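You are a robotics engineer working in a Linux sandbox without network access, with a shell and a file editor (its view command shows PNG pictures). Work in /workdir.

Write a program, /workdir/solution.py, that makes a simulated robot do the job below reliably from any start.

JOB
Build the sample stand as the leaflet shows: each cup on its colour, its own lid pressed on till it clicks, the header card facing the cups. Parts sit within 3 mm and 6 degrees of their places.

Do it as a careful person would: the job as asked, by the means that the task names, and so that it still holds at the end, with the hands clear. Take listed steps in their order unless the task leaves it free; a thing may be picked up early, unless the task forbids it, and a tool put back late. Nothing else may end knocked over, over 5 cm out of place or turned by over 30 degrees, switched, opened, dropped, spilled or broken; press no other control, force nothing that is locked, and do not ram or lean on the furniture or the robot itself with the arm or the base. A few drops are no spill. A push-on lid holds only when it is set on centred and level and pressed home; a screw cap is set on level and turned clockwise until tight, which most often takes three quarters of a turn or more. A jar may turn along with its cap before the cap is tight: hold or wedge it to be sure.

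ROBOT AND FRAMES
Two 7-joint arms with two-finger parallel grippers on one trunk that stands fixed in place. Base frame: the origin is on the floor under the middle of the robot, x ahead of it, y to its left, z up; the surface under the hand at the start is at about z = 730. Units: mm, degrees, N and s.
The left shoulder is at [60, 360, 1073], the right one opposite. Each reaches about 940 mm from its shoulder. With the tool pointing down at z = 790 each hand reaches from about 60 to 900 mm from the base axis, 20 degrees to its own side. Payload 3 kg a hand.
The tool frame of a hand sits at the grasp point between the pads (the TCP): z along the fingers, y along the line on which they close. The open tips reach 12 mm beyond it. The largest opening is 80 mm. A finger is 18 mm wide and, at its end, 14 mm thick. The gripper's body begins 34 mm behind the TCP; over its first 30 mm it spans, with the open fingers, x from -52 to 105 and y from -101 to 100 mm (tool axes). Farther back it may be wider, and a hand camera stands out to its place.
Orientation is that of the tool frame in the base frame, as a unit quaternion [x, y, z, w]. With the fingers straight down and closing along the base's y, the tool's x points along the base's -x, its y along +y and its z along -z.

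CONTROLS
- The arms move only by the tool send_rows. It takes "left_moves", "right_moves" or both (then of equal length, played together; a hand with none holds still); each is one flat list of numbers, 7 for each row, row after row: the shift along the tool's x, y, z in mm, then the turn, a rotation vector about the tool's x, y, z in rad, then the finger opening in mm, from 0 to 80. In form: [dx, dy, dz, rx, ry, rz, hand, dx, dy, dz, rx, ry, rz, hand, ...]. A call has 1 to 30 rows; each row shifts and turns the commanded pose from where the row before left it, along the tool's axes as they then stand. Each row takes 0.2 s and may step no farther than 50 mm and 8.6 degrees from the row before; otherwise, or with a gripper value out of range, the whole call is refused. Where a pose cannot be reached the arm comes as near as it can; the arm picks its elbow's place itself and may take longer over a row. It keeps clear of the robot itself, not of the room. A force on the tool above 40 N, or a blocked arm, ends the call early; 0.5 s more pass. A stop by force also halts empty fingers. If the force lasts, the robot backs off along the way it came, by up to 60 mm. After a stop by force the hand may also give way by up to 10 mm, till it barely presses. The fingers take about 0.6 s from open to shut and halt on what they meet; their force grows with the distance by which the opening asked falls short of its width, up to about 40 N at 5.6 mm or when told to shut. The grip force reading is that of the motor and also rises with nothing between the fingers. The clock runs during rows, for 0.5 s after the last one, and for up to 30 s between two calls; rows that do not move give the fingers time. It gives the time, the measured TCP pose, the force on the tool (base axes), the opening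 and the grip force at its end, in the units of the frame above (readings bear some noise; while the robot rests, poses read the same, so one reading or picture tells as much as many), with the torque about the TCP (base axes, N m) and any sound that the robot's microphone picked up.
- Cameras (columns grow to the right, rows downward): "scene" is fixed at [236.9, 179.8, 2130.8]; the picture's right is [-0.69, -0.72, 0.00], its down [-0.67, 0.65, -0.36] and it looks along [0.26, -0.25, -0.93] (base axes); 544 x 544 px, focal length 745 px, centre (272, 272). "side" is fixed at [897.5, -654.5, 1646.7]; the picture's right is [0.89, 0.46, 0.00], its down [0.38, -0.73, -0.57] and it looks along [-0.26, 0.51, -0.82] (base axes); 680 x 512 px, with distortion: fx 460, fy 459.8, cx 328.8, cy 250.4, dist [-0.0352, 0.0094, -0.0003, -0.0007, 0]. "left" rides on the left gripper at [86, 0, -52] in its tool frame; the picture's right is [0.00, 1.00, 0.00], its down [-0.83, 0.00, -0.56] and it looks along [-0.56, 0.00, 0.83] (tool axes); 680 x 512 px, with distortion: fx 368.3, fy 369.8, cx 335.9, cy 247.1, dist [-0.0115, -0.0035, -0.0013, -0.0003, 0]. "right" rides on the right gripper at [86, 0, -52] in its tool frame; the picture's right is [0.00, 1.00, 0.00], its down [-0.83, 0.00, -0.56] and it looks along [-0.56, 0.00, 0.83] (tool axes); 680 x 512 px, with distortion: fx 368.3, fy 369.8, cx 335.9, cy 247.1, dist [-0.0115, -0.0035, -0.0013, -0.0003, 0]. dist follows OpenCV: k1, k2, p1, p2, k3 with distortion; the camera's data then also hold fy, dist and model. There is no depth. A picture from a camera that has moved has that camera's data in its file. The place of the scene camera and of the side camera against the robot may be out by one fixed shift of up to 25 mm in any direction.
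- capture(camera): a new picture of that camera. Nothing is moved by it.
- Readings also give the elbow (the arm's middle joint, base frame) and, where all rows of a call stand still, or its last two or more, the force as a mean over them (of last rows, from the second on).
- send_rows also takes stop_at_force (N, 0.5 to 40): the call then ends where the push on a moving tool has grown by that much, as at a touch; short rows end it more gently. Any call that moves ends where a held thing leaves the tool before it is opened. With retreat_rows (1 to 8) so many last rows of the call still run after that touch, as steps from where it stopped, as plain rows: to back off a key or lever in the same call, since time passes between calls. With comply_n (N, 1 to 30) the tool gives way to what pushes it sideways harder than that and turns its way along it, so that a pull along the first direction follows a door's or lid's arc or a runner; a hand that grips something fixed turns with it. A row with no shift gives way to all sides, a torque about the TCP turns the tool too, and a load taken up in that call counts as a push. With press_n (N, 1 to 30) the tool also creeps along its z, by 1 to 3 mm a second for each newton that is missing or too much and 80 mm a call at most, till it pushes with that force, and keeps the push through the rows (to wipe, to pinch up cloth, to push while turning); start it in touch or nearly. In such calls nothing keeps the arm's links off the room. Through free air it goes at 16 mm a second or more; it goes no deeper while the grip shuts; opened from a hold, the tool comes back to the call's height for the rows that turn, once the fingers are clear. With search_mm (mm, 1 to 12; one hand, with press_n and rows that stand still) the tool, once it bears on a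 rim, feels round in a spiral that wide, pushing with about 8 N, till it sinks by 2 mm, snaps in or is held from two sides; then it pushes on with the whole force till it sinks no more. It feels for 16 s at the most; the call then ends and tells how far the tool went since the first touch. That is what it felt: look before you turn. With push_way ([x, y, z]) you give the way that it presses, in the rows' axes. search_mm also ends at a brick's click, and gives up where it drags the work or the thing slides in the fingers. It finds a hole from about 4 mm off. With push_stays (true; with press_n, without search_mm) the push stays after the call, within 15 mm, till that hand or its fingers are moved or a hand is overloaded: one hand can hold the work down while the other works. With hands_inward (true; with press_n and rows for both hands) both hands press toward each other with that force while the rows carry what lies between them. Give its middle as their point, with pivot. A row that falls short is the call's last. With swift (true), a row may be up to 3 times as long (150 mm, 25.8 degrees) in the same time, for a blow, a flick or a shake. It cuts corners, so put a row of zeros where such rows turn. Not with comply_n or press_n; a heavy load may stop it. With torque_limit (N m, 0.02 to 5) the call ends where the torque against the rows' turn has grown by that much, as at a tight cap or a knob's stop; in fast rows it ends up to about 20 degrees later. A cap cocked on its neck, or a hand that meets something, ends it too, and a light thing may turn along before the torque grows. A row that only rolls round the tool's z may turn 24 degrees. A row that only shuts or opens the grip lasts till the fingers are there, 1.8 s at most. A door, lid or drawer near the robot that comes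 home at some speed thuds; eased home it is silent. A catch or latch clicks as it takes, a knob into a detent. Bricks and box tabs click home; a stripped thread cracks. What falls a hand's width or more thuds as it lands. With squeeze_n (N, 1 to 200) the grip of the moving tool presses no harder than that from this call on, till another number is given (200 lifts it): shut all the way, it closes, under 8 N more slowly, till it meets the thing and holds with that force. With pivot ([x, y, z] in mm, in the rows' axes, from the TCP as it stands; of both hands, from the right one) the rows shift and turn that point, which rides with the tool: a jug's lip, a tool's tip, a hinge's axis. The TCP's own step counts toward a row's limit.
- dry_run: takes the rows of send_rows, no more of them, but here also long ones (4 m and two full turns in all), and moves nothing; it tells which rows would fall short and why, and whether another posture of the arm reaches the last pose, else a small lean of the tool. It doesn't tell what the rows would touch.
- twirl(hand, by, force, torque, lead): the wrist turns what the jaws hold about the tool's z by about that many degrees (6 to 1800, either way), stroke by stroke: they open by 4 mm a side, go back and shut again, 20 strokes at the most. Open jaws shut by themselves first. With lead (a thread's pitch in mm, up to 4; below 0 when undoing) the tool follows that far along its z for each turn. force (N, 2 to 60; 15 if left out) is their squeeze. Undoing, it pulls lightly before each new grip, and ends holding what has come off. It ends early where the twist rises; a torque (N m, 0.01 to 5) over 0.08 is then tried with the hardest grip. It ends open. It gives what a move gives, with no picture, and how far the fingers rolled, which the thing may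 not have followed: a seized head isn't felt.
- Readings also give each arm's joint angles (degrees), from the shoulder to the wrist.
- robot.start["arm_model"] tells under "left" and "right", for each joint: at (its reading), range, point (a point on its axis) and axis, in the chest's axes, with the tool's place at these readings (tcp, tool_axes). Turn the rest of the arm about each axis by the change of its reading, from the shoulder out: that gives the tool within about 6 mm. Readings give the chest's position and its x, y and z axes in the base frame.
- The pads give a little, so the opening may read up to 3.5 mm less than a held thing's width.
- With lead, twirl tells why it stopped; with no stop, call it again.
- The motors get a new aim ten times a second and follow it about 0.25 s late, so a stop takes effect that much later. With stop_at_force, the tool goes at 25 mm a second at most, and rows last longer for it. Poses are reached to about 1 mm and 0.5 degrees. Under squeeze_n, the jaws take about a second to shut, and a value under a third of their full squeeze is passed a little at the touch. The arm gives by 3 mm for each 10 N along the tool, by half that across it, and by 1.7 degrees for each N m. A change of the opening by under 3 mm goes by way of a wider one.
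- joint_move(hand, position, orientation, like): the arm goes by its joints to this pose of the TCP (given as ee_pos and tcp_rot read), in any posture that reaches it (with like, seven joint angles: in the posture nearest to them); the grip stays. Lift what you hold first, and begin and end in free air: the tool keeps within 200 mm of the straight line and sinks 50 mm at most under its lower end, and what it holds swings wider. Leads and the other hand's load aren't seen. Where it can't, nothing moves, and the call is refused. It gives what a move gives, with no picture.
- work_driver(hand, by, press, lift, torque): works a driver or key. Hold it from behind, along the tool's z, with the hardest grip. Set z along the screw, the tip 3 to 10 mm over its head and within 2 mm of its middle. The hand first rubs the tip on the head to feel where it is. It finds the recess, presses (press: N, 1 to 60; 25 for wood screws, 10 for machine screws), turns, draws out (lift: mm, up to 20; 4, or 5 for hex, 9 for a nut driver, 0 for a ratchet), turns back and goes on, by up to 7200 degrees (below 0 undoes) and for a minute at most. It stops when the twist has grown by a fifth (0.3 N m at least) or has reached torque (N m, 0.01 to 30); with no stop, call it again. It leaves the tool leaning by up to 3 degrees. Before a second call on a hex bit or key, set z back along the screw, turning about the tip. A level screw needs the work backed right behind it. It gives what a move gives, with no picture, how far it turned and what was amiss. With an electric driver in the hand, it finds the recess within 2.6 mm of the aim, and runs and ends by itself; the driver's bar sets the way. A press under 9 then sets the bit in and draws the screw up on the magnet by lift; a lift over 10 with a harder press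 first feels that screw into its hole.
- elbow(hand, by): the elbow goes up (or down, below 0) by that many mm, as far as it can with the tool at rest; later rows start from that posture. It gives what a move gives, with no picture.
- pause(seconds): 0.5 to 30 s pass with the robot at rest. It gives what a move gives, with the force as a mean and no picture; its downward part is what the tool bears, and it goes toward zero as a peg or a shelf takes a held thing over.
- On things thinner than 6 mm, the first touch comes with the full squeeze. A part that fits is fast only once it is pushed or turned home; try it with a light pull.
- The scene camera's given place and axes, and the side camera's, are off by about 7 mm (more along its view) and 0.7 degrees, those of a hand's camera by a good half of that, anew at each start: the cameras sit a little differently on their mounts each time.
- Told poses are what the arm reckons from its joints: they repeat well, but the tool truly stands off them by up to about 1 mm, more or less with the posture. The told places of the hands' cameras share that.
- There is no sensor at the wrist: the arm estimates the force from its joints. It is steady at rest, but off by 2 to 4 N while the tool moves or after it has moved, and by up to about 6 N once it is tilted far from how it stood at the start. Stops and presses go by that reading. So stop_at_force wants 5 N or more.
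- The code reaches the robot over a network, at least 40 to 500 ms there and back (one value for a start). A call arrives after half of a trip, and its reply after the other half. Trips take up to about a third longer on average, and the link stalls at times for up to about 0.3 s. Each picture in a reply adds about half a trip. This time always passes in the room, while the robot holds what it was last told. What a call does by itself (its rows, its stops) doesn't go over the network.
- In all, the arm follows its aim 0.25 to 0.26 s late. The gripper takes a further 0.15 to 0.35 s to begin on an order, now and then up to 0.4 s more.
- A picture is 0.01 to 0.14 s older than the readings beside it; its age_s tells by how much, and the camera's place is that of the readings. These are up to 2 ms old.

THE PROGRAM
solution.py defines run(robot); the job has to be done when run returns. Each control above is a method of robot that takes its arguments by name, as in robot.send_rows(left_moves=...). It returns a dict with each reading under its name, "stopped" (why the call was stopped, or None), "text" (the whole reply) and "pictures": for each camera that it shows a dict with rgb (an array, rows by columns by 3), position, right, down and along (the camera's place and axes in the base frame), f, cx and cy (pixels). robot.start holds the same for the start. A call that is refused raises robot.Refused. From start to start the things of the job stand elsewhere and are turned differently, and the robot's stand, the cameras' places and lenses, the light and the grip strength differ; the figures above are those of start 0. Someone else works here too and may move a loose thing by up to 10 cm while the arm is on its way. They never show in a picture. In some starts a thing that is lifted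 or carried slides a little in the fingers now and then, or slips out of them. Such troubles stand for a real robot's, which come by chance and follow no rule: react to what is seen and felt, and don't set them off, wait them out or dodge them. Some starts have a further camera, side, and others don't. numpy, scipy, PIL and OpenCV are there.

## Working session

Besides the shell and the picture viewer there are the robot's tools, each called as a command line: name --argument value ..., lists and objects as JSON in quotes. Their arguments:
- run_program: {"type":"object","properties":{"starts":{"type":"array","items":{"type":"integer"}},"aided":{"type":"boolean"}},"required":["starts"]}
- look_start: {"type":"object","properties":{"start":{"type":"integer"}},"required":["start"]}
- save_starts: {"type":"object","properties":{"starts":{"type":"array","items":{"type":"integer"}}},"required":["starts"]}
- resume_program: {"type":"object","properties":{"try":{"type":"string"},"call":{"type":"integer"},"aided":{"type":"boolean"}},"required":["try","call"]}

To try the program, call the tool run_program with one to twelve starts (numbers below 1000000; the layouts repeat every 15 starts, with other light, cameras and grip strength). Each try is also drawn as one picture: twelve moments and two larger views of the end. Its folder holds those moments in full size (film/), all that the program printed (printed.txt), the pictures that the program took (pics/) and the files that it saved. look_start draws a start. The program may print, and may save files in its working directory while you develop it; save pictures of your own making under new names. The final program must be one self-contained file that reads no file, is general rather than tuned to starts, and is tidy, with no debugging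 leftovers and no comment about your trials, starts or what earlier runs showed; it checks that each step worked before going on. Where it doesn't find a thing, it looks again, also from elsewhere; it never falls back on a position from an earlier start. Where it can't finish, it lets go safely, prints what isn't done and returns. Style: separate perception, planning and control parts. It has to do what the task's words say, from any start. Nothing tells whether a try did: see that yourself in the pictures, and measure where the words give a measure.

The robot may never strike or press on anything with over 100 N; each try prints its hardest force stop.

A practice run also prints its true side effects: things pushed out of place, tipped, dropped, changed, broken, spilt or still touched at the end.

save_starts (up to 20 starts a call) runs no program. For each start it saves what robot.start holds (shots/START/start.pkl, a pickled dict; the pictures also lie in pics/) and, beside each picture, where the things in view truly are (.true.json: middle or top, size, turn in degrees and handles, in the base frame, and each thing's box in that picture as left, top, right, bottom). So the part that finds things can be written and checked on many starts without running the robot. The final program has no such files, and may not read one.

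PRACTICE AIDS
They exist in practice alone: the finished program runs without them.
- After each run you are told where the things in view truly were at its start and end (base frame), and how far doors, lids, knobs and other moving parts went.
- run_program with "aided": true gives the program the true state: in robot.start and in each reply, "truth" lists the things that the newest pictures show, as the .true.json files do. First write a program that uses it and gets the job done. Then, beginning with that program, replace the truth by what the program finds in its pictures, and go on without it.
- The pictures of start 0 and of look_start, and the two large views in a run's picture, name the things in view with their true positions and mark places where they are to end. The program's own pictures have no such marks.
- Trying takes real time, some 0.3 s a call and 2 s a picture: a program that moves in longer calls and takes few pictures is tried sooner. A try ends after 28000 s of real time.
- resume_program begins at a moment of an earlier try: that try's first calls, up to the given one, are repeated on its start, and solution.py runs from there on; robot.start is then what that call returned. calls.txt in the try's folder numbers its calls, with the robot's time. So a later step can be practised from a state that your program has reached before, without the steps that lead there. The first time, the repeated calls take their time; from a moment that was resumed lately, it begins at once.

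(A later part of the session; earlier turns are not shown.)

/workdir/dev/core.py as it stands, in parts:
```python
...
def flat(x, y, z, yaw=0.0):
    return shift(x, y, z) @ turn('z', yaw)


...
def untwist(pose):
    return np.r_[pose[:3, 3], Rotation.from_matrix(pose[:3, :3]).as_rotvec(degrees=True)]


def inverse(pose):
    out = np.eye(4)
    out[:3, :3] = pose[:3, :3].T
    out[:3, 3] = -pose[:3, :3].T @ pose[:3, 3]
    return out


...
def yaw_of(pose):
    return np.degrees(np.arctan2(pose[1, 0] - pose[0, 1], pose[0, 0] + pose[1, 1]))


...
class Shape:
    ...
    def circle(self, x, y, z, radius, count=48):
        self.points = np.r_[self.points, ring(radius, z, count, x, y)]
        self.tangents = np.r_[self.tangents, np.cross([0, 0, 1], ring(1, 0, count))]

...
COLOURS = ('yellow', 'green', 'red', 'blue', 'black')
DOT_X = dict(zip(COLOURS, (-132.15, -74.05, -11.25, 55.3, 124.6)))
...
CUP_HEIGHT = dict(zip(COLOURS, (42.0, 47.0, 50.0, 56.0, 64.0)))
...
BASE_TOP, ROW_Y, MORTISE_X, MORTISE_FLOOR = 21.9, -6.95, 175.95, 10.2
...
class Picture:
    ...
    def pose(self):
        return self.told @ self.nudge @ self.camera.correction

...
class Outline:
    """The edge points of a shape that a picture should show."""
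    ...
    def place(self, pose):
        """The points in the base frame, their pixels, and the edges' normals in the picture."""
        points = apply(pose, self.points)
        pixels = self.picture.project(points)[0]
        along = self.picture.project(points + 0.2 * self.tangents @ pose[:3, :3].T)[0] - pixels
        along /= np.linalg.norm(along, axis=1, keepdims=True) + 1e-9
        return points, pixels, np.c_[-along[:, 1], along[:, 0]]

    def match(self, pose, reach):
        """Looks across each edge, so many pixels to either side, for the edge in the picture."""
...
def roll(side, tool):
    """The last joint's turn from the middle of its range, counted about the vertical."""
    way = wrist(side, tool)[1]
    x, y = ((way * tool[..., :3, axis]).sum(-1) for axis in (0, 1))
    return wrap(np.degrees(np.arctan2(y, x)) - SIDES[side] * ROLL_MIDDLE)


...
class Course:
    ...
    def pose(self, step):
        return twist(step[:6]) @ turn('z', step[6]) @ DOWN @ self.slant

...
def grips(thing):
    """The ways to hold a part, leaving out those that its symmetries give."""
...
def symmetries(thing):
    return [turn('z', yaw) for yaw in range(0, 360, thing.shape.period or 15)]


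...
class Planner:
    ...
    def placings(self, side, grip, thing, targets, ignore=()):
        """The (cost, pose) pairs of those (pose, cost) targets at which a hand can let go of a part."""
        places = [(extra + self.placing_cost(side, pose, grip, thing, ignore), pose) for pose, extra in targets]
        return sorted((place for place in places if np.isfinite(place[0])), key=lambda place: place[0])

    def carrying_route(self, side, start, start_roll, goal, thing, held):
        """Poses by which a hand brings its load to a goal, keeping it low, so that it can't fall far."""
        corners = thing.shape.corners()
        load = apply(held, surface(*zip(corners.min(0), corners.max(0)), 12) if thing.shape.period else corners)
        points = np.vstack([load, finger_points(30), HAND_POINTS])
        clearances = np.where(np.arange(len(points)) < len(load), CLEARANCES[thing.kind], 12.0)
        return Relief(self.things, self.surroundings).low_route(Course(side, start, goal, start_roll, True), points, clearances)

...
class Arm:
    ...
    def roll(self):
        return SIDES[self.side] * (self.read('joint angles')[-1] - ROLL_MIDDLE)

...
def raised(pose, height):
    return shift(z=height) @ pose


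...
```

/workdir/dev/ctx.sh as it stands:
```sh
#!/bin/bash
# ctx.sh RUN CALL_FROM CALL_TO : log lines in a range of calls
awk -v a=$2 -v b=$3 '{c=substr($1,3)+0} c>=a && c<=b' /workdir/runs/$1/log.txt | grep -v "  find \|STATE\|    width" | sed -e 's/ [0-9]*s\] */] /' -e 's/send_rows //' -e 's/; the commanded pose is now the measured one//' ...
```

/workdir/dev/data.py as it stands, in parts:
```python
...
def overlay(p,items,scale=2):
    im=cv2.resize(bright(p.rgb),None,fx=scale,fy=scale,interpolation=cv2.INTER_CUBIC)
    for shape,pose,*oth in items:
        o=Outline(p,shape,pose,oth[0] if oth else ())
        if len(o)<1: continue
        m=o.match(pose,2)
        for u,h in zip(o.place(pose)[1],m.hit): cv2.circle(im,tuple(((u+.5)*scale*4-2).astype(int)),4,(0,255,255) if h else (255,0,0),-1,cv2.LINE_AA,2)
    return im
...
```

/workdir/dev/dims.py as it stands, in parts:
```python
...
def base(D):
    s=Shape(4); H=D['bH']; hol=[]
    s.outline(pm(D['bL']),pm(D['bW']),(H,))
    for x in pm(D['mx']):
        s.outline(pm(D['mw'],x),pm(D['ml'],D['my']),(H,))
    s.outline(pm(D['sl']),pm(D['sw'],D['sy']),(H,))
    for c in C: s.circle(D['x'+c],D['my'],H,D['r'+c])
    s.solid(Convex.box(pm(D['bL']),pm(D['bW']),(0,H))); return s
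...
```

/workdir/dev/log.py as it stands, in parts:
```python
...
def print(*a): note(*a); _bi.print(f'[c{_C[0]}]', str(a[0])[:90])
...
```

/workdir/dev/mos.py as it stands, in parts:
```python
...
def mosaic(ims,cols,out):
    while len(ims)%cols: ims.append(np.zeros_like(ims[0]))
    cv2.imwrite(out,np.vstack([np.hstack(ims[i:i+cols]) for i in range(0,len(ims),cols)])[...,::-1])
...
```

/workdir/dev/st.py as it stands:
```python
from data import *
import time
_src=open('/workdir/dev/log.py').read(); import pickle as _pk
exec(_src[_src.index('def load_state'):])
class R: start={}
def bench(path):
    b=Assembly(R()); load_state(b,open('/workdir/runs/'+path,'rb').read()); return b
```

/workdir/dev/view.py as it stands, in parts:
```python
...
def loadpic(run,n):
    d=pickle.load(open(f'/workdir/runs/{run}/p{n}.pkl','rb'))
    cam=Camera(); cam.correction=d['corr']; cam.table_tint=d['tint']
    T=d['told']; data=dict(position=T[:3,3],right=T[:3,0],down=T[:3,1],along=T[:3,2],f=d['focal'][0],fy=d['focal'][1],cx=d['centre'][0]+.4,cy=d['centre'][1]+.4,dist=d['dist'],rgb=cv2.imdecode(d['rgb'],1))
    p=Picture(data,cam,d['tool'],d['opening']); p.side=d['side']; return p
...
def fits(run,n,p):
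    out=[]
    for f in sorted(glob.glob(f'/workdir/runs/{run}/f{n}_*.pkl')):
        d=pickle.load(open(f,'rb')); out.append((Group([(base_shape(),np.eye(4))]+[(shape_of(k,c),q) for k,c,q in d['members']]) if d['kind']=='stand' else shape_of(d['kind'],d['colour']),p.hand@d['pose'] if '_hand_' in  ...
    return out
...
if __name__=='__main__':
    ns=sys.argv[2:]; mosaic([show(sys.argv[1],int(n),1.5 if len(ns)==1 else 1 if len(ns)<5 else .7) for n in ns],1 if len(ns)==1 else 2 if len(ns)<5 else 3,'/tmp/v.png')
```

```bash
cd /workdir/dev; cat > crops.py <<'EOF'
from view import *
# crops.py x0 y0 x1 y1 scale RUN:n ...
x0,y0,x1,y1,sc=map(int,sys.argv[1:6]); ims=[]
for a in sys.argv[6:]:
    run,n=a.split(':'); p=loadpic(run,int(n)); F=fits(run,int(n),p)
    im=overlay(p,[(s,q,[o for o in F if o[0] is not s]) for s,q in F],sc)[y0*sc:y1*sc,x0*sc:x1*sc].copy(); cv2.putText(im,a[-6:],(5,22),0,.7,(255,255,0),2); ims.append(im)
mosaic(ims,max(1,1500//((x1-x0)*sc)),'/tmp/v.png')
EOF
python3 crops.py 256 300 416 512 3 030_start24:31 030_start24:32 030_start24:33 030_start16:35 030_start16:36 030_start16:37
```

```text
(no output)
```

View /tmp/v.png

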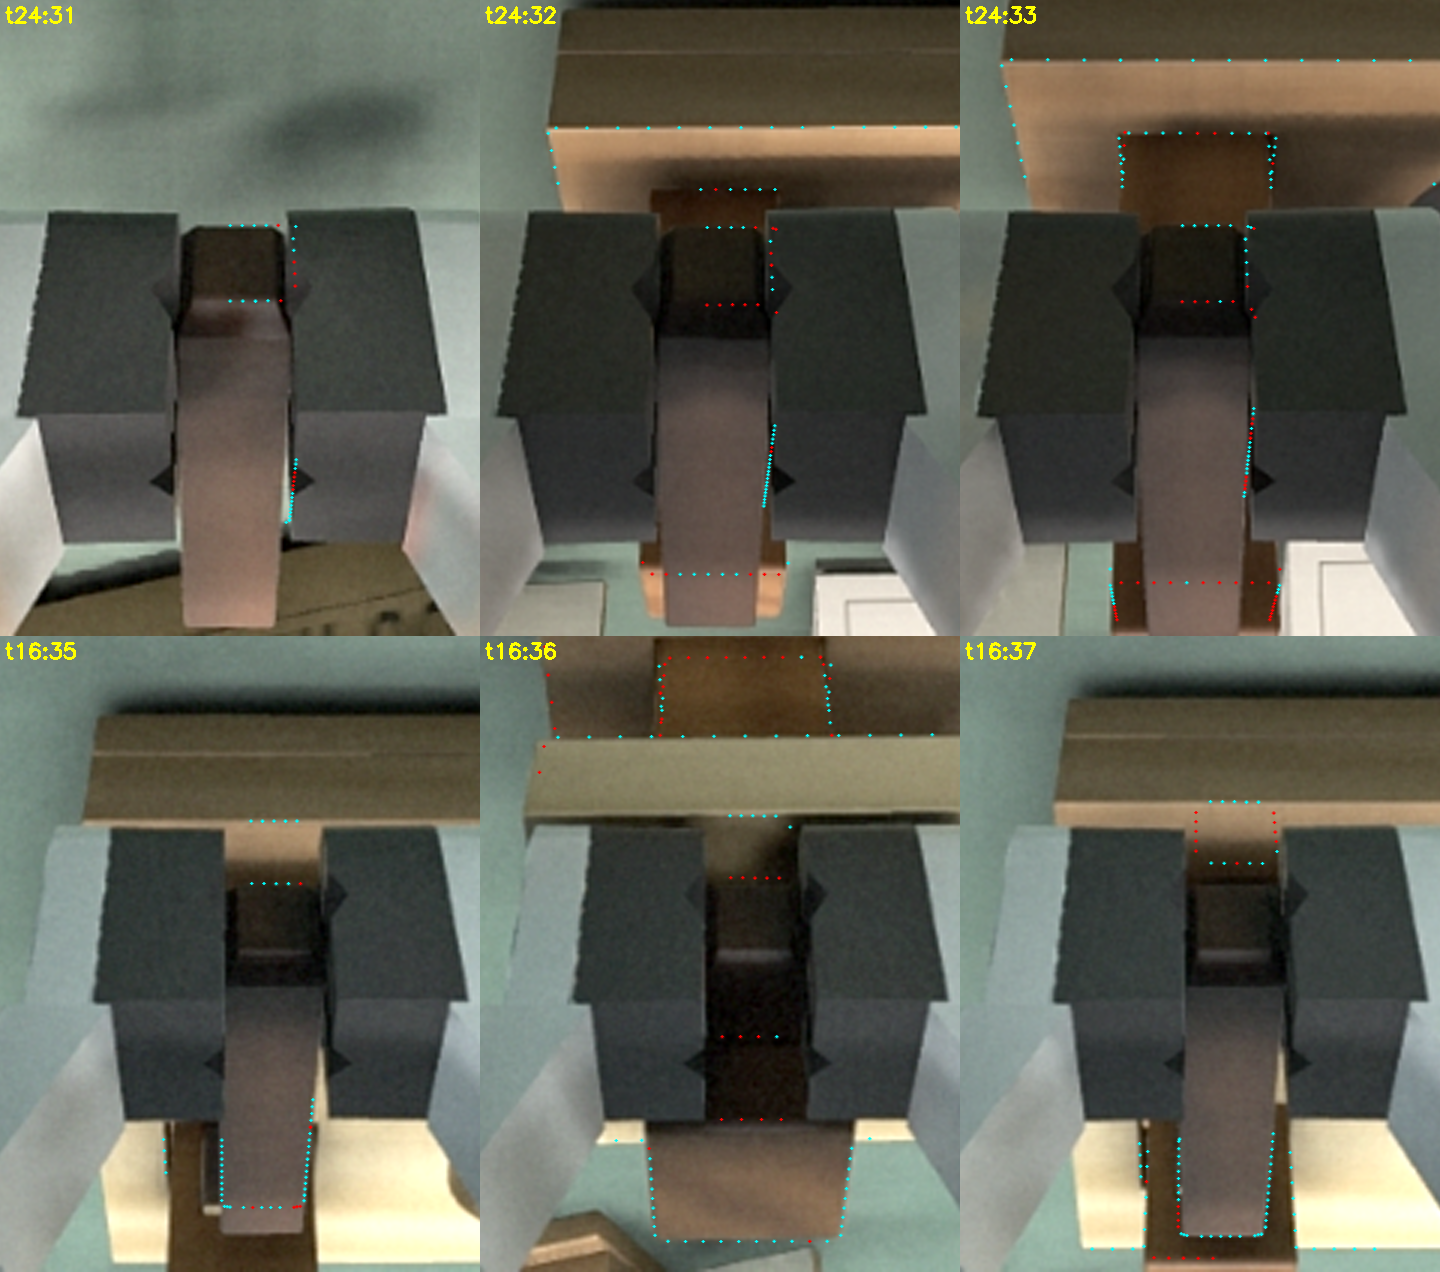

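```bash
cd /workdir/dev; cat > t22.py <<'EOF'
from view import *
ims=[]
for s in (5,12,13,15,16,17,18,19,21,22,24,25):
    run=f'030_start{s}'; out=[]
    for side,n0 in (('left',1),('right',8)):
        ps=[loadpic(run,n) for n in range(n0,n0+7)]
        last=[p for p in (loadpic(run,n) for n in range(25,47)) if p.side==side]
        c=last[0].camera.correction if last else ps[-1].camera.correction
        a=[]
        for p in ps:
            c0=p.camera.correction; p.camera.correction=c
            o=Outline(p,p.fingers,p.hand,own_fingers=True); a.append(o.match(p.hand,2).hit.mean())
        out.append(f'{side[0]} f{ps[0].focal[0]:.0f} {untwist(c).round(1)} fing {np.mean(a):.2f}')
        if s==24: ims+= [overlay(ps[1],[],1)]; p=ps[1]; o=Outline(p,p.fingers,p.hand,own_fingers=True); [cv2.circle(ims[-1],tuple(u.round().astype(int)),1,(255,0,0),-1) for u in o.place(p.hand)[1]]
    print(s,*out)
mosaic(ims,2,'/tmp/v.png')
EOF
python3 t22.py
```

```text
5 l f368 [ 1.  -3.1  1.7 -0.2 -0.1 -0.2] fing 0.96 r f368 [ 1.7  3.9 -0.5 -0.4  0.6 -0.3] fing 0.73
12 l f368 [ 0.4 -2.6  1.7  0.2 -0.   0.3] fing 0.93 r f368 [-4.  -1.3 -0.1  0.   0.2 -0.3] fing 0.83
13 l f368 [-0.5  0.3  1.8  0.4 -0.2  0. ] fing 0.95 r f368 [-0.9 -1.4 -7.3  0.5  0.4  0.2] fing 0.85
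15 l f368 [ 4.4 -0.2  3.9  0.   0.1 -0.2] fing 0.86 r f368 [ 2.8  5.5 -0.2  0.4 -0.  -0.1] fing 0.87
16 l f368 [ 0.9  0.6 -2.5 -0.3  0.4  0.4] fing 0.83 r f368 [-3.2  0.1  3.4 -0.1  0.2  0.1] fing 0.95
17 l f368 [-4.6  0.4 -5.6  0.   0.1  0.1] fing 0.93 r f368 [ 2.4  0.1  3.  -0.4 -0.  -0.1] fing 0.82
18 l f368 [-0.6  4.5  0.6 -0.1  0.1  0. ] fing 0.92 r f368 [ 0.4  0.8  1.9  0.  -0.1 -0.1] fing 0.95
19 l f368 [-1.7 -2.  -7.4 -0.1  0.1  0.2] fing 0.91 r f368 [  1.1   1.6 -10.5  -0.1  -0.2   0.1] fing 0.79
21 l f368 [ 1.1  2.6 -0.  -0.3 -0.2  0.2] fing 0.92 r f368 [-0.7 -2.1 -1.2  0.  -0.2 -0.3] fing 0.82
22 l f368 [ 1.4 -0.5 -2.8 -0.1  0.2 -0. ] fing 0.85 r f368 [-1.3  1.9 -8.5 -0.1 -0.4  0.4] fing 0.82
24 l f368 [ 5.4 -0.6  5.2  0.2 -0.1  0. ] fing 0.90 r f368 [-1.5 -0.1 10.8 -0.1  0.1  0.3] fing 0.40
25 l f368 [ 0.8 -4.3  5.2 -0.1  0.2 -0.3] fing 0.86 r f368 [ 1.9  1.1  2.  -0.2  0.6 -0.3] fing 0.93
```

View /tmp/v.png

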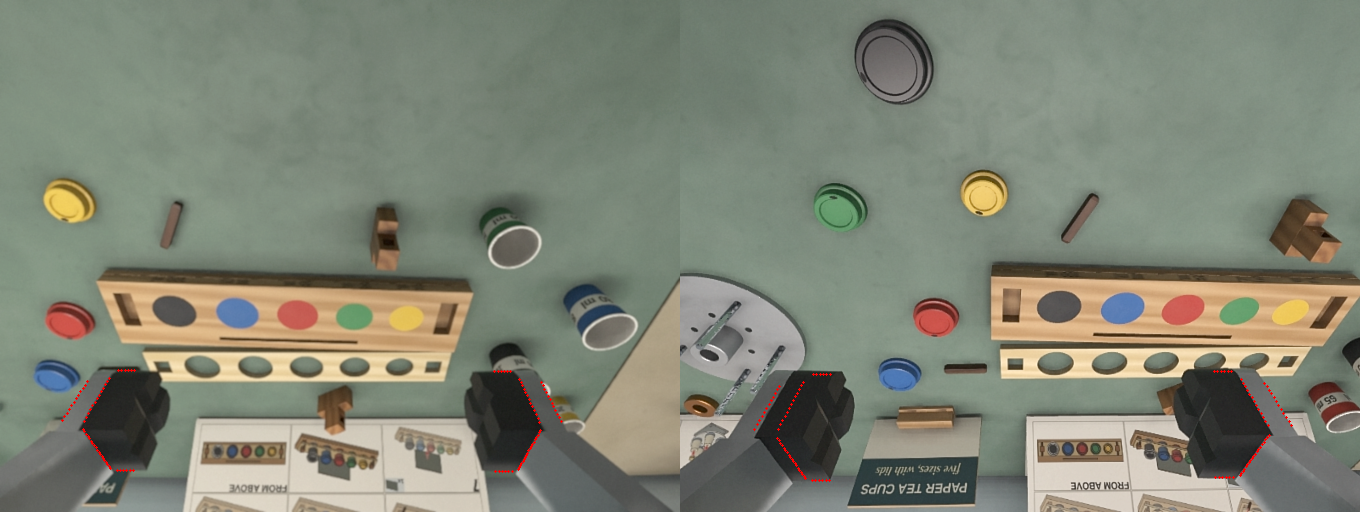

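```bash
cd /workdir; dev/ctx.sh 030_start17 92 128 130 | grep -v "stop_at_force"; echo ---; dev/ctx.sh 030_start17 160 172 130| grep -v "stop_at_force"; echo ---; dev/ctx.sh 030_start17 408 420 160; echo ---; dev/ctx.sh 030_start17 494 504 160; echo --- 19; dev/ctx.sh 030_start19 146 160 160; echo --- 16;  dev/ctx.sh 030_start16 410 420 160
```

```text
[c93 p29] settle [ 0.34 -0.22 0.68 -0. -0.16 -0.2 ]
[c94 p29] feel short 0.52 F [0.7 0.5 2.7]
[c95 p29] shut 57.6 22.9
[c97 p30] hand shelf agree 0.96/272 moved [-0.01 -0.02 0.19 0.14 0.08 0.11]
[c97 p30] lifted shelf 57.6 23.3
[c99 p31] hand shelf agree 0.94/273 moved [-0. 0.05 -0.04 0.12 0. -0.02]
[c99 p31] see stand agree 0.95/140 moved [ 0.21 -0.84 -0.26 0. 0.01 0.09]
[c101 p31] settle [ 0.16 -0.11 0.22 -0.08 -0.09 0.06]
[c102 p31] feel short 16.69 F [2. 0.8 3.1]
[c103 p31] {'press_n': 9, 'search_mm': 3} the left tool went since the first touch: [2.5, 2.7, -10.0] | stopped in row 3 (left han
[c103 p31] press 9 None [578.8 71.9 785.2] F [ 0.4 -0.4 3. ] w 57.6
[c104 p31] {'press_n': 9, 'search_mm': 3} the left tool went since the first touch: [-3.5, -1.1, -4.9] | stopped in row 3 (left ha
[c104 p31] press 9 None [574.9 70.3 780.3] F [-2.6 0.1 2.5] w 57.6
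[c105 p32] hand shelf agree 0.76/281 moved [-0.62 -0.05 -0.76 -0.36 2.44 -0.43]
[c105 p32] see stand agree 0.52/111 moved [-0.29 -1.93 -0.19 -0. 0. -0.08]
[c105 p32] misfit shelf 5.29 [ 0.96 0.55 0.18 0.1 -0.18 -1.31]
[c108 p33] hand shelf agree 0.96/284 moved [ 0.03 -0. -0.03 -0.04 0.19 -0.12]
[c108 p33] see stand agree 0.99/151 moved [ 0.1 -1.2 0.06 -0. 0. -0.75]
[c114 p33] settle [-0.02 -0.09 0.17 0.1 0.52 -0.2 ]
[c115 p33] feel short 16.89 F [ 0.8 -0.1 1.2]
[c116 p33] {'press_n': 9, 'search_mm': 3} the left tool went since the first touch: [0.9, 0.9, -14.4] | stopped in row 3 (left han
[c116 p33] press 9 None [574.9 70.9 780. ] F [1.3 0.8 3.3] w 57.6
[c117 p34] hand shelf agree 0.92/289 moved [-0.1 -0.01 -0.12 0.14 0.93 0.3 ]
[c117 p34] see stand agree 0.98/111 moved [-0.02 -0.03 0.06 -0. -0.01 -0.17]
[c117 p34] misfit shelf 2.71 [ 0.27 1.46 0.14 -0.18 0.03 -0.35]
[c120 p35] hand shelf agree 0.94/289 moved [ 0.01 0. -0.02 -0. -0.02 0. ]
[c120 p35] see stand agree 0.95/152 moved [-0.19 0.09 0.04 -0. 0. 0.05]
[c122 p35] settle [-0.17 -0.38 -0.48 -0.42 -0.19 -0.16]
[c123 p35] feel short 16.71 F [1. 1.1 1.7]
[c124 p35] {'press_n': 9, 'search_mm': 3} the left tool went since the first touch: [1.2, 0.0, -14.3] | stopped in row 3 (left han
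[c124 p35] press 9 None [574.5 69.7 780.1] F [1. 2. 1.5] w 57.6
[c125 p36] hand shelf agree 0.93/290 moved [-0.06 0.01 -0.05 0.15 0.6 0.05]
[c125 p36] see stand agree 0.98/110 moved [ 0.2 -0.19 -0.08 -0. -0.01 -0.04]
[c125 p36] misfit shelf 3.09 [ 1.3 1.26 0.12 -0.32 0. -0.41]
[c126 p36] Trouble: the shelf does not go into its place.
[c127 p36] still held True
---
[c161 p52] see upright agree 0.87/844 moved [ 0.36 2.54 0.07 0.47 0.56 -0.36]
[c161 p52] see upright agree 0.90/1283 moved [-0.53 0.51 -0.2 1.13 0.29 -0.45]
[c164 p53] hand shelf agree 0.95/290 moved [ 0.03 -0.08 -0.01 -0.29 0.02 0.03]
[c166 p54] hand shelf agree 0.95/289 moved [ 0.04 0.05 0.01 0.21 0.01 -0. ]
[c166 p54] see stand agree 0.98/154 moved [-0.18 0.24 0.34 -0. -0. -0.07]
[c167 p54] settle [-0.06 0.09 0.43 0.22 0.04 -0.24]
[c168 p54] feel short 16.77 F [0. 1.2 2.5]
[c169 p54] {'press_n': 9, 'search_mm': 3} the left tool went since the first touch: [1.3, 1.7, -9.9] | stopped in row 3 (left hand
[c169 p54] press 9 None [574.9 71.9 784.2] F [-0.1 1.4 1.5] w 57.6
[c170 p54] {'press_n': 9, 'search_mm': 3} the left tool went since the first touch: [-1.4, 3.1, -6.2]
[c170 p54] press 9 None [573.5 75. 778.1] F [0.9 1. 8.4] w 57.8
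[c171 p55] hand shelf agree 0.74/291 moved [-0.26 -0.06 -1.73 0.33 2.28 0.54]
[c171 p55] see stand agree 0.19/129 moved [-2.05 2.52 -0.09 -0. 0. 0.03]
[c171 p55] Trouble: the stand is not where it was.
[c172 p55] still held True
---
[c408 p122] see yellow lid agree 0.91/158 moved [-0.02 0.13 -0.06 -0.09 -0.11 0. ]
[c408 p122] misfit yellow lid 1.91 [ 0.76 0.39 -1.34 0.22 0.86 0.37]
[c410 p122] TAKE green lid right cost 0.0 at [ 602. -290. 742.] lean 0 roll 8 w 48.4 62 
[c412 p123] see green lid agree 0.87/157 moved [ 0.02 -0.01 0.13 -0. -0. 0. ]
[c414 p123] settle [ 0.29 -0.49 -0.14 0.26 0.02 0.2 ]
[c415 p123] feel short -0.06 F [ 1.9 -3. 3. ]
[c416 p123] shut 47.8 17.9
[c418 p124] hand green lid agree 0.90/135 moved [-0.1 -0.05 -0.09 -0.08 -0.34 0. ]
[c418 p124] lifted green lid 47.8 17.9
[c419 p124] {} right hand out of reach, approached as far as the arm can: row 26 (row 26: joint 1, 2 at its end (1 is at the shoulder); short by 7.0 mm and 3.0 
[c419 p124] Trouble: the right arm falls short of its goal.
[c420 p124] still held True
---
[c495 p149] see red lid agree 0.85/156 moved [ 0.16 0.03 -0.3 -0. 0. 0. ]
[c497 p149] settle [-0.12 -0.46 -0.67 0.32 -0. -0.03]
[c498 p149] feel short 0.57 F [ 1.3 -2.4 6.1]
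[c499 p149] shut 53.0 17.9
[c501 p150] hand red lid agree 0.83/137 moved [ 0.07 -0.11 -0.75 -0.29 -0.12 0. ]
[c501 p150] lifted red lid 53.0 18.2
[c502 p150] {} right hand out of reach, approached as far as the arm can: row 14 (row 14: joint 1, 2 at its end (1 is at the shoulder); short by 18.0 mm and 0.0
[c502 p150] Trouble: the right arm falls short of its goal.
[c503 p150] still held True
[c504 p150] {} right hand out of reach, approached as far as the arm can: row 2 (row 2: joint 1, 2 at its end (1 is at the shoulder); short by 8.0 mm and 4.0 de
[c504 p150] Trouble: the right arm falls short of its goal.
--- 19
[c147 p45] hand peg agree 0.75/76 moved [-0.16 -0.08 1.67 -0.01 -3.36 0.04]
[c147 p45] lifted peg 8.1 23.4
[c150 p46] hand peg agree 0.94/95 moved [-6.06 0.12 7.03 0.1 22.58 0. ]
[c152 p47] hand peg agree 0.96/95 moved [-0.01 0.02 0.1 0.01 -0.11 0. ]
[c153 p47] feel short 1.26 F [-2.2 0.4 3.3]
[c157 p47] {} right hand out of reach, approached as far as the arm can: row 9 (row 9: joint 5, 6 at its end (1 is at the shoulder); short by 3.0 mm and 3.0 deg
[c157 p47] Trouble: the right arm falls short of its goal.
[c160 p47] {} right hand out of reach, approached as far as the arm can: row 2 (row 2: joint 5, 6 at its end (1 is at the shoulder); short by 13.0 mm and 5.0 de
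[c160 p47] Trouble: the right arm falls short of its goal.
--- 16
[c410 p125] TAKE green lid right cost 6.4 at [ 886. -328. 744.] lean 15 roll 115 w 48.4 62 rough 
[c412 p126] see green lid agree 0.78/161 moved [ 0. -0.33 -0.04 -0. -0. 0. ]
[c414 p126] settle [ 0.1 -0.04 -0.06 0.12 0.05 -0.06]
[c415 p126] feel short 0.46 F [ 1.9 -0.3 2.2]
[c416 p126] shut 48.1 18.1
[c418 p127] hand green lid agree 0.84/142 moved [ 0.17 -0. -0.86 -0.19 0.42 -0.05]
[c418 p127] lifted green lid 48.1 18.1
[c419 p127] {} right hand out of reach, approached as far as the arm can: row 24 (row 24: joint 3, 7 at its end (1 is at the shoulder); short by 18.0 mm and 1.0
[c419 p127] Trouble: the right arm falls short of its goal.
[c420 p127] still held True
```

```bash
cd /workdir; ls runs/030_start17 | grep -v "pkl" ; sed -n '417,421p;502,505p' runs/030_start17/calls.txt | cut -c1-400; sed -n '155,158p' runs/030_start19/calls.txt | cut -c1-400; cat dev/ik.py; cat dev/t20.py; dev/ctx.sh 030_start19 136 146 160; dev/ctx.sh 030_start17 55 92 130 | grep "TAKE\|misfit\|see stand"
```

```text
calls.txt
film
film.png
log.txt
pics
printed.txt
solution.py
417 943.9 s send_rows
418 944.3 s capture
419 950.8 s send_rows
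420 952.6 s send_rows
421 956.2 s send_rows
502 1147.3 s send_rows
503 1149.0 s send_rows
504 1150.8 s send_rows
505 1152.5 s send_rows
155 322.4 s send_rows
156 323.4 s send_rows
157 326.1 s send_rows
158 327.5 s send_rows
from core import *
import pickle
from scipy.optimize import least_squares
np.set_printoptions(precision=1,suppress=True,linewidth=200)
S=pickle.load(open('/workdir/shots/4/start.pkl','rb')); M=S['arm_model']
def fk(side,q):
    m=M[side]; T=np.eye(4)
    for a,p,q0,qi in zip(m['axis'],m['point'],m['at'],q):
        T=T@shift(*p)@twist([0,0,0,*(np.array(a)*(qi-q0))])@shift(*-np.array(p))
    E=shift(*m['tcp']); E[:3,:3]=np.array(m['tool_axes']).T
    return shift(z=1073)@T@E
def ik(side,goal,q0):
    lo,hi=np.array(M[side]['range']).T
    f=lambda q: np.r_[untwist(inverse(goal)@fk(side,q))*[1,1,1,3,3,3],(q-q0)*1e-3]
    r=least_squares(f,np.clip(q0,lo+.1,hi-.1),bounds=(lo,hi)); return r.x,np.linalg.norm(r.fun[:6])
def follow(side,q,poses,step=30):
    T=fk(side,q)
    for g in poses:
        v=untwist(inverse(T)@g); n=int(max(np.linalg.norm(v[:3])/step,np.linalg.norm(v[3:])/8))+1
        for i in range(1,n+1):
            P=T@twist(v*i/n); q,e=ik(side,P,q)
        T=g; print(g[:3,3],'lean',round(180-tilt_of(g)),'margin',round(reach_margin(side,g)),'roll',round(roll(side,g)),'q',q,'err',round(e,1))
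    return q
from st import *
import sys
ims=[]
for path in sys.argv[1:]:
    b=bench(path); im=None
    paths=[]
    for step,thing in b.pending():
        seats={'upright':lambda:b.vacant([flat(x,ROW_Y,MORTISE_FLOOR) for x in span(MORTISE_X)],b.uprights),'shelf':lambda:[flat(0,ROW_Y,MORTISE_FLOOR+SHOULDER)],
          'peg':lambda:b.vacant([flat(x,ROW_Y,MORTISE_FLOOR+CROSS_HOLE_Z-4.4) for x in span(MORTISE_X)],b.pegs),'cup':lambda:[flat(DOT_X[thing.colour],ROW_Y,BASE_TOP)],
          'lid':lambda:[flat(DOT_X[thing.colour],ROW_Y,BASE_TOP+CUP_HEIGHT[thing.colour]-4)],'card':lambda:[shift(0,SLOT_Y,SLOT_FLOOR)]}[thing.kind]()
        ignore={'shelf':b.uprights,'peg':[b.shelf,*b.uprights],'cup':[b.shelf],'lid':[c for c in b.cups if c.colour==thing.colour],'card':[b.holder]}.get(thing.kind,())
        targets=[(b.base.pose@s@y,0) for s in seats for y in symmetries(thing)]
        t0=time.time(); plans=b.planner.plans(thing,targets,ignore); t1=time.time()
        if not plans:
            print(thing,'no plan'); thing.seat=seats[0]; thing.pose=b.base.pose@seats[0]; continue
        p=plans[0]; thing.pose=None; g=p.pick.grip
        goal=raised(p.target@shift(y=-g.run_up+8*(thing.kind=='card')),{'upright':27,'shelf':42,'peg':8,'cup':40,'lid':24,'card':27}[thing.kind])@g.tool; start=raised(p.pick.tool if p.pick.second is None else p.pick.second,15)
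        route_=b.planner.carrying_route(p.pick.side,start,None,goal,thing,inverse(g.tool))
        hs=[(q@inverse(g.tool))[2,3]-b.level for q in route_]
        print(thing,p.pick.side,round(p.cost,1),f'{t1-t0:.1f}s {time.time()-t1:.1f}s',len(route_),'depth',round(CARD_HEIGHT-g.tool[2,3]) if thing.kind=='card' else '', 'h',' '.join(f'{h:.0f}' for h in hs),'roll',round(max(abs(roll(p.pick.side,np.array(route_))))),'margin',round(min(reach_margin(p.pick.side,np.array(route_)))))
        if im is None: im=cv2.cvtColor(np.clip(Relief(b.things,b.planner.surroundings).heights*2+30,0,255).astype(np.uint8),cv2.COLOR_GRAY2RGB); im=cv2.resize(im,None,fx=2,fy=2,interpolation=0)
        cv2.polylines(im,[np.array([((q[:2,3]-[200,-760])/2)[::-1] for q in route_]).astype(np.int32)],False,{'upright':(255,128,0),'shelf':(255,255,0),'peg':(255,0,255),'cup':(0,255,0),'lid':(0,255,255),'card':(255,0,0)}[thing.kind],1)
        thing.seat=inverse(b.base.pose)@p.target; thing.pose=p.target
    ims.append(im[::-1,::-1].copy())
cv2.imwrite('/tmp/v.png',np.vstack(ims)[...,::-1])
[c138 p43] TAKE peg right cost 24.3 at [ 904. -248. 746.] lean 44 roll -170 w 8.8 29 rough 
[c140 p44] see peg agree 0.76/156 moved [ 0.57 0.28 0.01 -0. 0. 0.49]
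[c143 p44] settle [ 0.01 -0.22 -0.31 -0.07 -0.13 0.13]
[c144 p44] feel short -0.76 F [-2. -2.1 1.5]
[c145 p44] shut 8.1 23.8
[c60 p21] see stand agree 0.76/186 moved [-0.24 -0.26 0.27 0. -0.01 0.47]
[c60 p21] misfit upright 2.46 [ 0.39 -2.29 -0.09 -1.04 -0.38 0.49]
[c64 p22] misfit upright 2.19 [ 0.2 -2.08 -0.01 -0.61 -0.34 0.47]
[c65 p22] TAKE upright left cost 0.0 at [469. 208. 773.] lean 0 roll 90 w 17.6 32 
[c78 p26] see stand agree 0.67/214 moved [-0.45 2.51 -0.3 -0. 0.01 0.34]
[c84 p27] see stand agree 0.95/140 moved [ 0.03 -0.19 0.29 -0. 0. 0.32]
[c84 p27] misfit upright 1.81 [ 0.38 -1.53 0.18 -1.65 -0.2 -0.05]
[c88 p28] misfit upright 1.12 [ 0.44 -0.73 0.08 -1.3 -0.38 0.35]
[c89 p28] TAKE shelf left cost 1.8 at [697. 78. 742.] lean 0 roll -24 w 57.8 72 
```

```bash
cd /workdir; grep "out of reach" runs/030_*/log.txt | sed -e 's/.*030_//' -e 's/.log.txt:/ /' -e 's/out of reach, approached as far as the arm can//' | cut -c1-260 | head -20; ls runs/030_start17/state_* | tr '\n' ' '; cd dev; cat > t23.py <<'EOF'
from st import *
from view import loadpic
from ik import M
print(np.array(M['right']['range']).T, np.array(M['right']['at']))
for run,st,n,kind,col in (('030_start17',408,124,'lid','green'),('030_start17',493,150,'lid','red')):
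    fs=sorted(glob.glob(f'/workdir/runs/{run}/state_*.pkl'),key=lambda f:abs(int(f.split('_')[-1][:-4])-st))
    b=bench(fs[0].split('runs/')[1]); p=loadpic(run,n)
    th=b.lids[COLOURS.index(col)]; th.pose=None; g=grips(th)[0]
    cup=b.cups[COLOURS.index(col)]; seat=flat(DOT_X[col],ROW_Y,BASE_TOP+CUP_HEIGHT[col]-4)
    pl=b.planner.placings('right',g,th,[(b.base.pose@seat@y,0) for y in symmetries(th)],[cup])
    r=b.planner.carrying_route('right',p.tool,None,raised(pl[0][1],24)@g.tool,th,inverse(g.tool))
    print(b.base.pose[:3,3],yaw_of(b.base.pose))
    print([(q[:3,3].round().tolist(),round(roll('right',q))) for q in r[::2]])
EOF
python3 t23.py
```

```text
start16 [c419 p127 1333s]   send_rows {} right hand : row 24 (row 24: joint 3, 7 at its end (1 is at the shoulder); short by 18.0 mm and 1.0 degrees)
start17 [c419 p124 1577s]   send_rows {} right hand : row 26 (row 26: joint 1, 2 at its end (1 is at the shoulder); short by 7.0 mm and 3.0 degrees)
start17 [c502 p150 1855s]   send_rows {} right hand : row 14 (row 14: joint 1, 2 at its end (1 is at the shoulder); short by 18.0 mm and 0.0 degrees)
start17 [c504 p150 1860s]   send_rows {} right hand : row 2 (row 2: joint 1, 2 at its end (1 is at the shoulder); short by 8.0 mm and 4.0 degrees)
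start17 [c506 p150 1865s]   send_rows {} right hand : row 2 (row 2: joint 1, 2 at its end (1 is at the shoulder); short by 8.0 mm and 4.0 degrees)
start17 [c508 p150 1870s]   send_rows {} right hand : row 2 (row 2: joint 1, 2 at its end (1 is at the shoulder); short by 16.0 mm and 7.0 degrees)
start17 [c510 p150 1876s]   send_rows {} right hand : row 2 (row 2: joint 1, 2 at its end (1 is at the shoulder); short by 15.0 mm and 7.0 degrees)
start17 [c512 p150 1881s]   send_rows {} right hand : row 2 (row 2: joint 1, 2 at its end (1 is at the shoulder); short by 15.0 mm and 7.0 degrees)
start19 [c157 p47 529s]   send_rows {} right hand : row 9 (row 9: joint 5, 6 at its end (1 is at the shoulder); short by 3.0 mm and 3.0 degrees)
start19 [c160 p47 532s]   send_rows {} right hand : row 2 (row 2: joint 5, 6 at its end (1 is at the shoulder); short by 13.0 mm and 5.0 degrees)
start19 [c163 p47 535s]   send_rows {} right hand : row 2 (row 2: joint 5, 6 at its end (1 is at the shoulder); short by 13.0 mm and 5.0 degrees)
start19 [c166 p47 539s]   send_rows {} right hand : row 2 (row 2: joint 5, 6 at its end (1 is at the shoulder); short by 9.0 mm and 3.0 degrees)
start19 [c169 p47 542s]   send_rows {} right hand : row 2 (row 2: joint 5, 6 at its end (1 is at the shoulder); short by 9.0 mm and 3.0 degrees)
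start19 [c172 p47 545s]   send_rows {} right hand : row 2 (row 2: joint 5, 6 at its end (1 is at the shoulder); short by 16.0 mm and 6.0 degrees)
runs/030_start17/state_161.pkl runs/030_start17/state_207.pkl runs/030_start17/state_219.pkl runs/030_start17/state_245.pkl runs/030_start17/state_264.pkl runs/030_start17/state_284.pkl runs/030_start17/state_309.pkl runs/030_start17/state_33.pkl runs/030_start17/state_332.pkl runs/030_start17/state_353.pkl runs/030_start17/state_408.pkl runs/030_start17/state_469.pkl runs/030_start17/state_491.pkl runs/030_start17/state_64.pkl runs/030_start17/state_88.pkl Traceback (most recent call last):
  File "/workdir/dev/t23.py", line 1, in <module>
    from st import *
  File "/workdir/dev/st.py", line 4, in <module>
    exec(_src[_src.index('def load_state'):])
    ~~~~^^^^^^^^^^^^^^^^^^^^^^^^^^^^^^^^^^^^^
  File "<string>", line 16, in <module>
NameError: name '_wrap' is not defined. Did you mean: 'wrap'?
```

```bash
cd /workdir/dev; sed -i "s/exec(_src\[_src.index('def load_state'):\])/exec(_src[_src.index('def load_state'):_src.index('_oldplay =')])/" st.py; python3 t23.py
```

```text
[[-164.  -99. -164.    6. -164.  -33. -209.]
 [ 164.   99.  164.  174.  164.  179.  119.]] [  0.6  -8.1   4.8 135.4   0.8  52.6   4.8]
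[579.5  67.7 729.8] -87.95816108219637
[([601.0, -291.0, 757.0], 8), ([576.0, -256.0, 757.0], 4), ([544.0, -224.0, 757.0], 1), ([512.0, -192.0, 757.0], -3), ([480.0, -160.0, 757.0], -8), ([448.0, -128.0, 757.0], -14), ([432.0, -96.0, 757.0], -18), ([432.0, -64.0, 757.0], -21), ([432.0, -32.0, 757.0], -24), ([427.0, 0.0, 757.0], -27), ([416.0, 32.0, 757.0], -31), ([416.0, 64.0, 757.0], -33), ([416.0, 96.0, 757.0], -35), ([421.0, 128.0, 757.0], -36), ([448.0, 144.0, 779.0], -35), ([480.0, 144.0, 797.0], -33), ([512.0, 144.0, 824.0], -31), ([544.0, 144.0, 824.0], -29), ([570.0, 141.0, 824.0], -27)]
[579.9  68.  729.6] -87.84580250039825
[([671.0, -193.0, 757.0], 29), ([677.0, -160.0, 773.0], 22), ([688.0, -128.0, 773.0], 1), ([693.0, -96.0, 773.0], -5), ([709.0, -64.0, 757.0], -7), ([720.0, -32.0, 757.0], -9), ([715.0, 0.0, 762.0], -12), ([688.0, 32.0, 778.0], -15), ([656.0, 64.0, 804.0], -18), ([624.0, 80.0, 828.0], -21), ([591.0, 80.0, 828.0], -22)]
```

```bash
cd /workdir; dev/ctx.sh 030_start17 46 84 130 | grep -v "stop_at_force\|shut\|lifted"; cd dev; python3 view.py 030_start17 20 21 26 27
```

```text
[c47 p18] hand upright agree 0.86/173 moved [-0.11 0.14 0.03 0.03 0.38 -0.06]
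[c47 p18] see stand agree 1.00/263 moved [-0.2 0.06 0.24 -0.01 0.01 -0.02]
[c48 p18] settle [-0.11 -0.03 -0.15 -0.17 -0.24 -0.15]
[c49 p18] feel short 12.16 F [1.3 1.3 0.8]
[c50 p18] {'press_n': 9, 'search_mm': 3} the left tool went since the first touch: [-4.9, -0.8, -1.5]
[c50 p18] press 9 None [577.3 240.7 780.9] F [ 6. -0.8 9.2] w 17.8
[c51 p19] hand upright agree 0.82/148 moved [ 0.74 -0.08 -1.57 -0.14 -0.22 -0.06]
[c51 p19] see stand agree 0.69/185 moved [ 0.51 -2.79 -0.22 -0. -0. 0.01]
[c51 p19] misfit upright 2.67 [ 0.15 -1.97 -0.13 0.63 0.12 0.48]
[c54 p20] hand upright agree 0.82/173 moved [ 0.12 0.02 -0.17 0.04 0.37 -0.03]
[c54 p20] see stand agree 0.57/265 moved [-0.15 -2.98 0.29 0. -0. 0.2 ]
[c57 p20] settle [ 0.14 0.39 0.26 0.3 -0.1 0.08]
[c58 p20] feel short 13.84 F [ 0.4 -0.9 2.2]
[c59 p20] {'press_n': 9, 'search_mm': 3} the left tool went since the first touch: [-3.1, -0.2, -12.0] | stopped in row 3 (left ha
[c59 p20] press 9 None [573.1 241.1 780.8] F [0.7 1.3 1.2] w 17.8
[c60 p21] hand upright agree 0.81/149 moved [ 0.37 -0.06 -0.43 -0.06 1.18 -0.12]
[c60 p21] see stand agree 0.76/186 moved [-0.24 -0.26 0.27 0. -0.01 0.47]
[c60 p21] misfit upright 2.46 [ 0.39 -2.29 -0.09 -1.04 -0.38 0.49]
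[c64 p22] see upright agree 0.88/149 moved [-0.18 0.22 0.08 0.43 0.04 -0.03]
[c64 p22] misfit upright 2.19 [ 0.2 -2.08 -0.01 -0.61 -0.34 0.47]
[c65 p22] TAKE upright left cost 0.0 at [469. 208. 773.] lean 0 roll 90 w 17.6 32 
[c67 p23] see upright agree 0.98/174 moved [-0.01 -0.56 0.04 -0. 0. -0.01]
[c69 p23] settle [-0.15 0.41 -0.03 -0.2 -0.16 -0.12]
[c70 p23] feel short -0.07 F [0.7 1.5 1.9]
[c73 p24] hand upright agree 0.87/173 moved [ 0.1 0.13 -0.22 0.08 -0.49 0.13]
[c76 p25] hand upright agree 0.91/173 moved [ 0.15 -0.12 -0.14 -0.14 0.03 -0.01]
[c78 p26] hand upright agree 0.88/173 moved [ 0.19 -0.02 -0.06 0.05 0.14 -0.17]
[c78 p26] see stand agree 0.67/214 moved [-0.45 2.51 -0.3 -0. 0.01 0.34]
[c82 p26] settle [ 0.36 0.05 -0.16 0.33 -0.2 -0.29]
[c83 p26] feel short 1.76 F [2.2 1. 4.2]
[c84 p27] hand upright agree 0.84/150 moved [ 0.33 -0.07 -0.22 0.03 1.8 -0.01]
[c84 p27] see stand agree 0.95/140 moved [ 0.03 -0.19 0.29 -0. 0. 0.32]
[c84 p27] misfit upright 1.81 [ 0.38 -1.53 0.18 -1.65 -0.2 -0.05]
```

View /tmp/v.png

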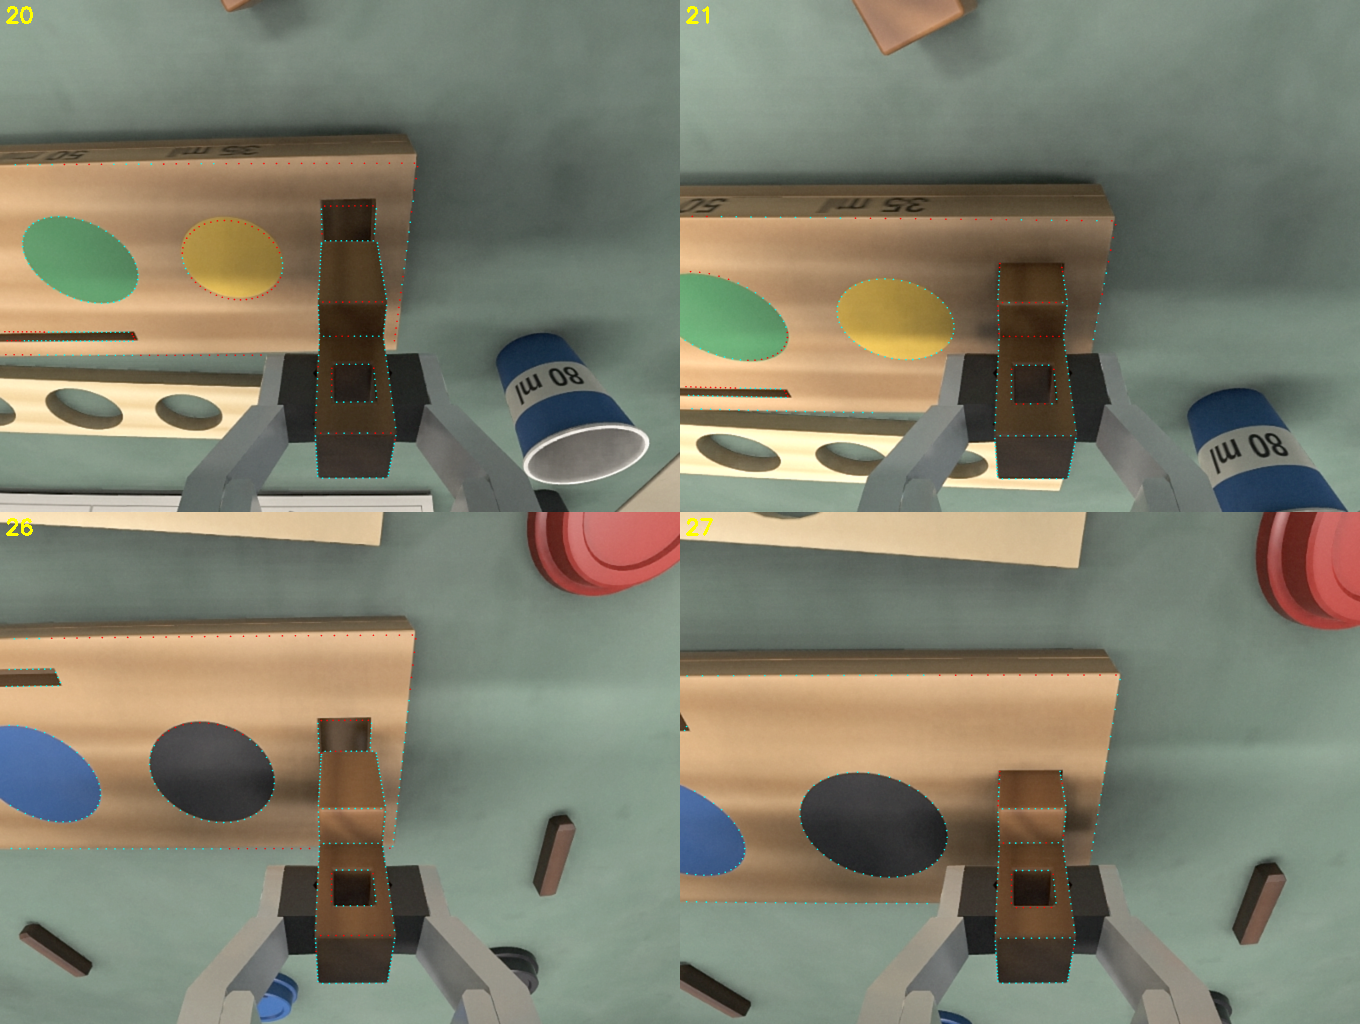

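```bash
cd /workdir; for r in runs/030_*; do awk -v r=${r##*_} '/TAKE/{t=$5" "$6" "$7" lean "$(NF-6)} /feel short/{f=$6} /search_mm/{s=$0; sub(/.*first touch:/,"",s); print r,$1,t,"short",f,s}' $r/log.txt; done | cut -c1-250; echo; for r in runs/030_*; do awk -v r=${r##*_} '/TAKE/{t=$5; if($6=="cup"||$6=="lid")t=$6; n=0} /feel short/{n++; if(n>1) a[t]=a[t]" "$6} END{print r; for(k in a) if(k!="peg") print "   ",k,a[k]}' $r/log.txt; done | tr '\n' ' ' | sed 's/start/\nstart/g; s/  */ /g'
```

```text
start13 [c72 upright right cost lean lean short 12.73  [0.8, 0.0, -10.4] | stopped in row 3 (right hand): it sank and bears again, or is held from two sides; the commanded pose is now the measured one
start17 [c50 upright left cost lean lean short 12.16  [-4.9, -0.8, -1.5]
start17 [c59 upright left cost lean lean short 13.84  [-3.1, -0.2, -12.0] | stopped in row 3 (left hand): it sank and bears again, or is held from two sides; the commanded pose is now the measured one
start17 [c103 shelf left cost lean lean short 16.69  [2.5, 2.7, -10.0] | stopped in row 3 (left hand): it sank and bears again, or is held from two sides; the commanded pose is now the measured one
start17 [c104 shelf left cost lean lean short 16.69  [-3.5, -1.1, -4.9] | stopped in row 3 (left hand): it sank and bears again, or is held from two sides; the commanded pose is now the measured one
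start17 [c116 shelf left cost lean lean short 16.89  [0.9, 0.9, -14.4] | stopped in row 3 (left hand): it sank and bears again, or is held from two sides; the commanded pose is now the measured one
start17 [c124 shelf left cost lean lean short 16.71  [1.2, 0.0, -14.3] | stopped in row 3 (left hand): it sank and bears again, or is held from two sides; the commanded pose is now the measured one
start17 [c169 shelf left cost lean lean short 16.77  [1.3, 1.7, -9.9] | stopped in row 3 (left hand): it sank and bears again, or is held from two sides; the commanded pose is now the measured one
start17 [c170 shelf left cost lean lean short 16.77  [-1.4, 3.1, -6.2]
start19 [c73 upright left cost lean lean short 12.74  [-1.3, -0.7, -0.7]
start19 [c95 upright left cost lean lean short 13.37  [-0.2, 0.6, -10.9] | stopped in row 3 (left hand): it sank and bears again, or is held from two sides; the commanded pose is now the measured one
start19 [c118 shelf right cost lean lean short 15.83  [-4.5, 1.2, -4.2] | stopped in row 3 (right hand): it sank and bears again, or is held from two sides; the commanded pose is now the measured one
start22 [c600 card right cost lean lean short 13.25  [2.3, -6.4, -0.1] | hardest press of base, trunk or arm so far: 31 N


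start12 shelf 2.05 lid 3.6 upright 1.98 2.55 cup 0.01 -0.82 -0.2 0.02 0.22 
start13 shelf 2.39 lid 3.4 3.6 4.3 6.8 upright 1.92 12.73 cup -0.54 -0.29 -0.13 -0.12 -0.82 0.7 
start15 shelf 2.19 lid 3.1 3.1 3.4 4.6 3.9 upright 2.13 1.76 card 0.56 cup -0.08 -0.09 0.56 0.64 0.66 
start16 shelf 2.07 lid 3.4 0.56 3.5 3.8 3.4 3.5 upright 1.49 1.79 card 3.46 cup -0.09 -0.5 0.79 -0.2 0.56 
start17 shelf 16.69 16.89 16.71 16.77 2.43 lid 0.2 2.9 -0.23 3.5 upright 12.16 13.84 1.76 cup 0.04 0.57 2.88 0.84 
start18 shelf 2.47 lid 3.1 upright 2.08 1.86 cup -0.11 0.44 0.27 0.71 0.33 
start19 shelf 15.83 upright 12.74 13.37 
start21 shelf 2.06 lid 3.5 2.7 1.9 4.8 3.9 upright 1.27 2.17 cup -0.48 0.78 0.24 0.5 0.86 
start22 shelf 1.9 lid -0.33 3.8 3.4 3.4 8.3 upright 1.65 1.65 card 13.25 1.9 2.34 1.38 1.83 1.61 1.61 cup 23.96 23.63 23.52 0.43 0.6 0.08 -0.65 0.06 -0.01 15.77 
start24 shelf 2.11 upright 1.5 1.95 
start25 shelf 2.22 lid 3.4 3.7 3.9 upright 1.61 3.21 cup -0.25 0.13 0.06 -0.12 0.71 0.14 
start5 shelf 2.16 lid 3.7 3.3 2.6 2.8 3.9 upright 2.11 1.62 card 1.06 cup 0.94 -0.45 0.33 0.28 0.61 -0.65 
```

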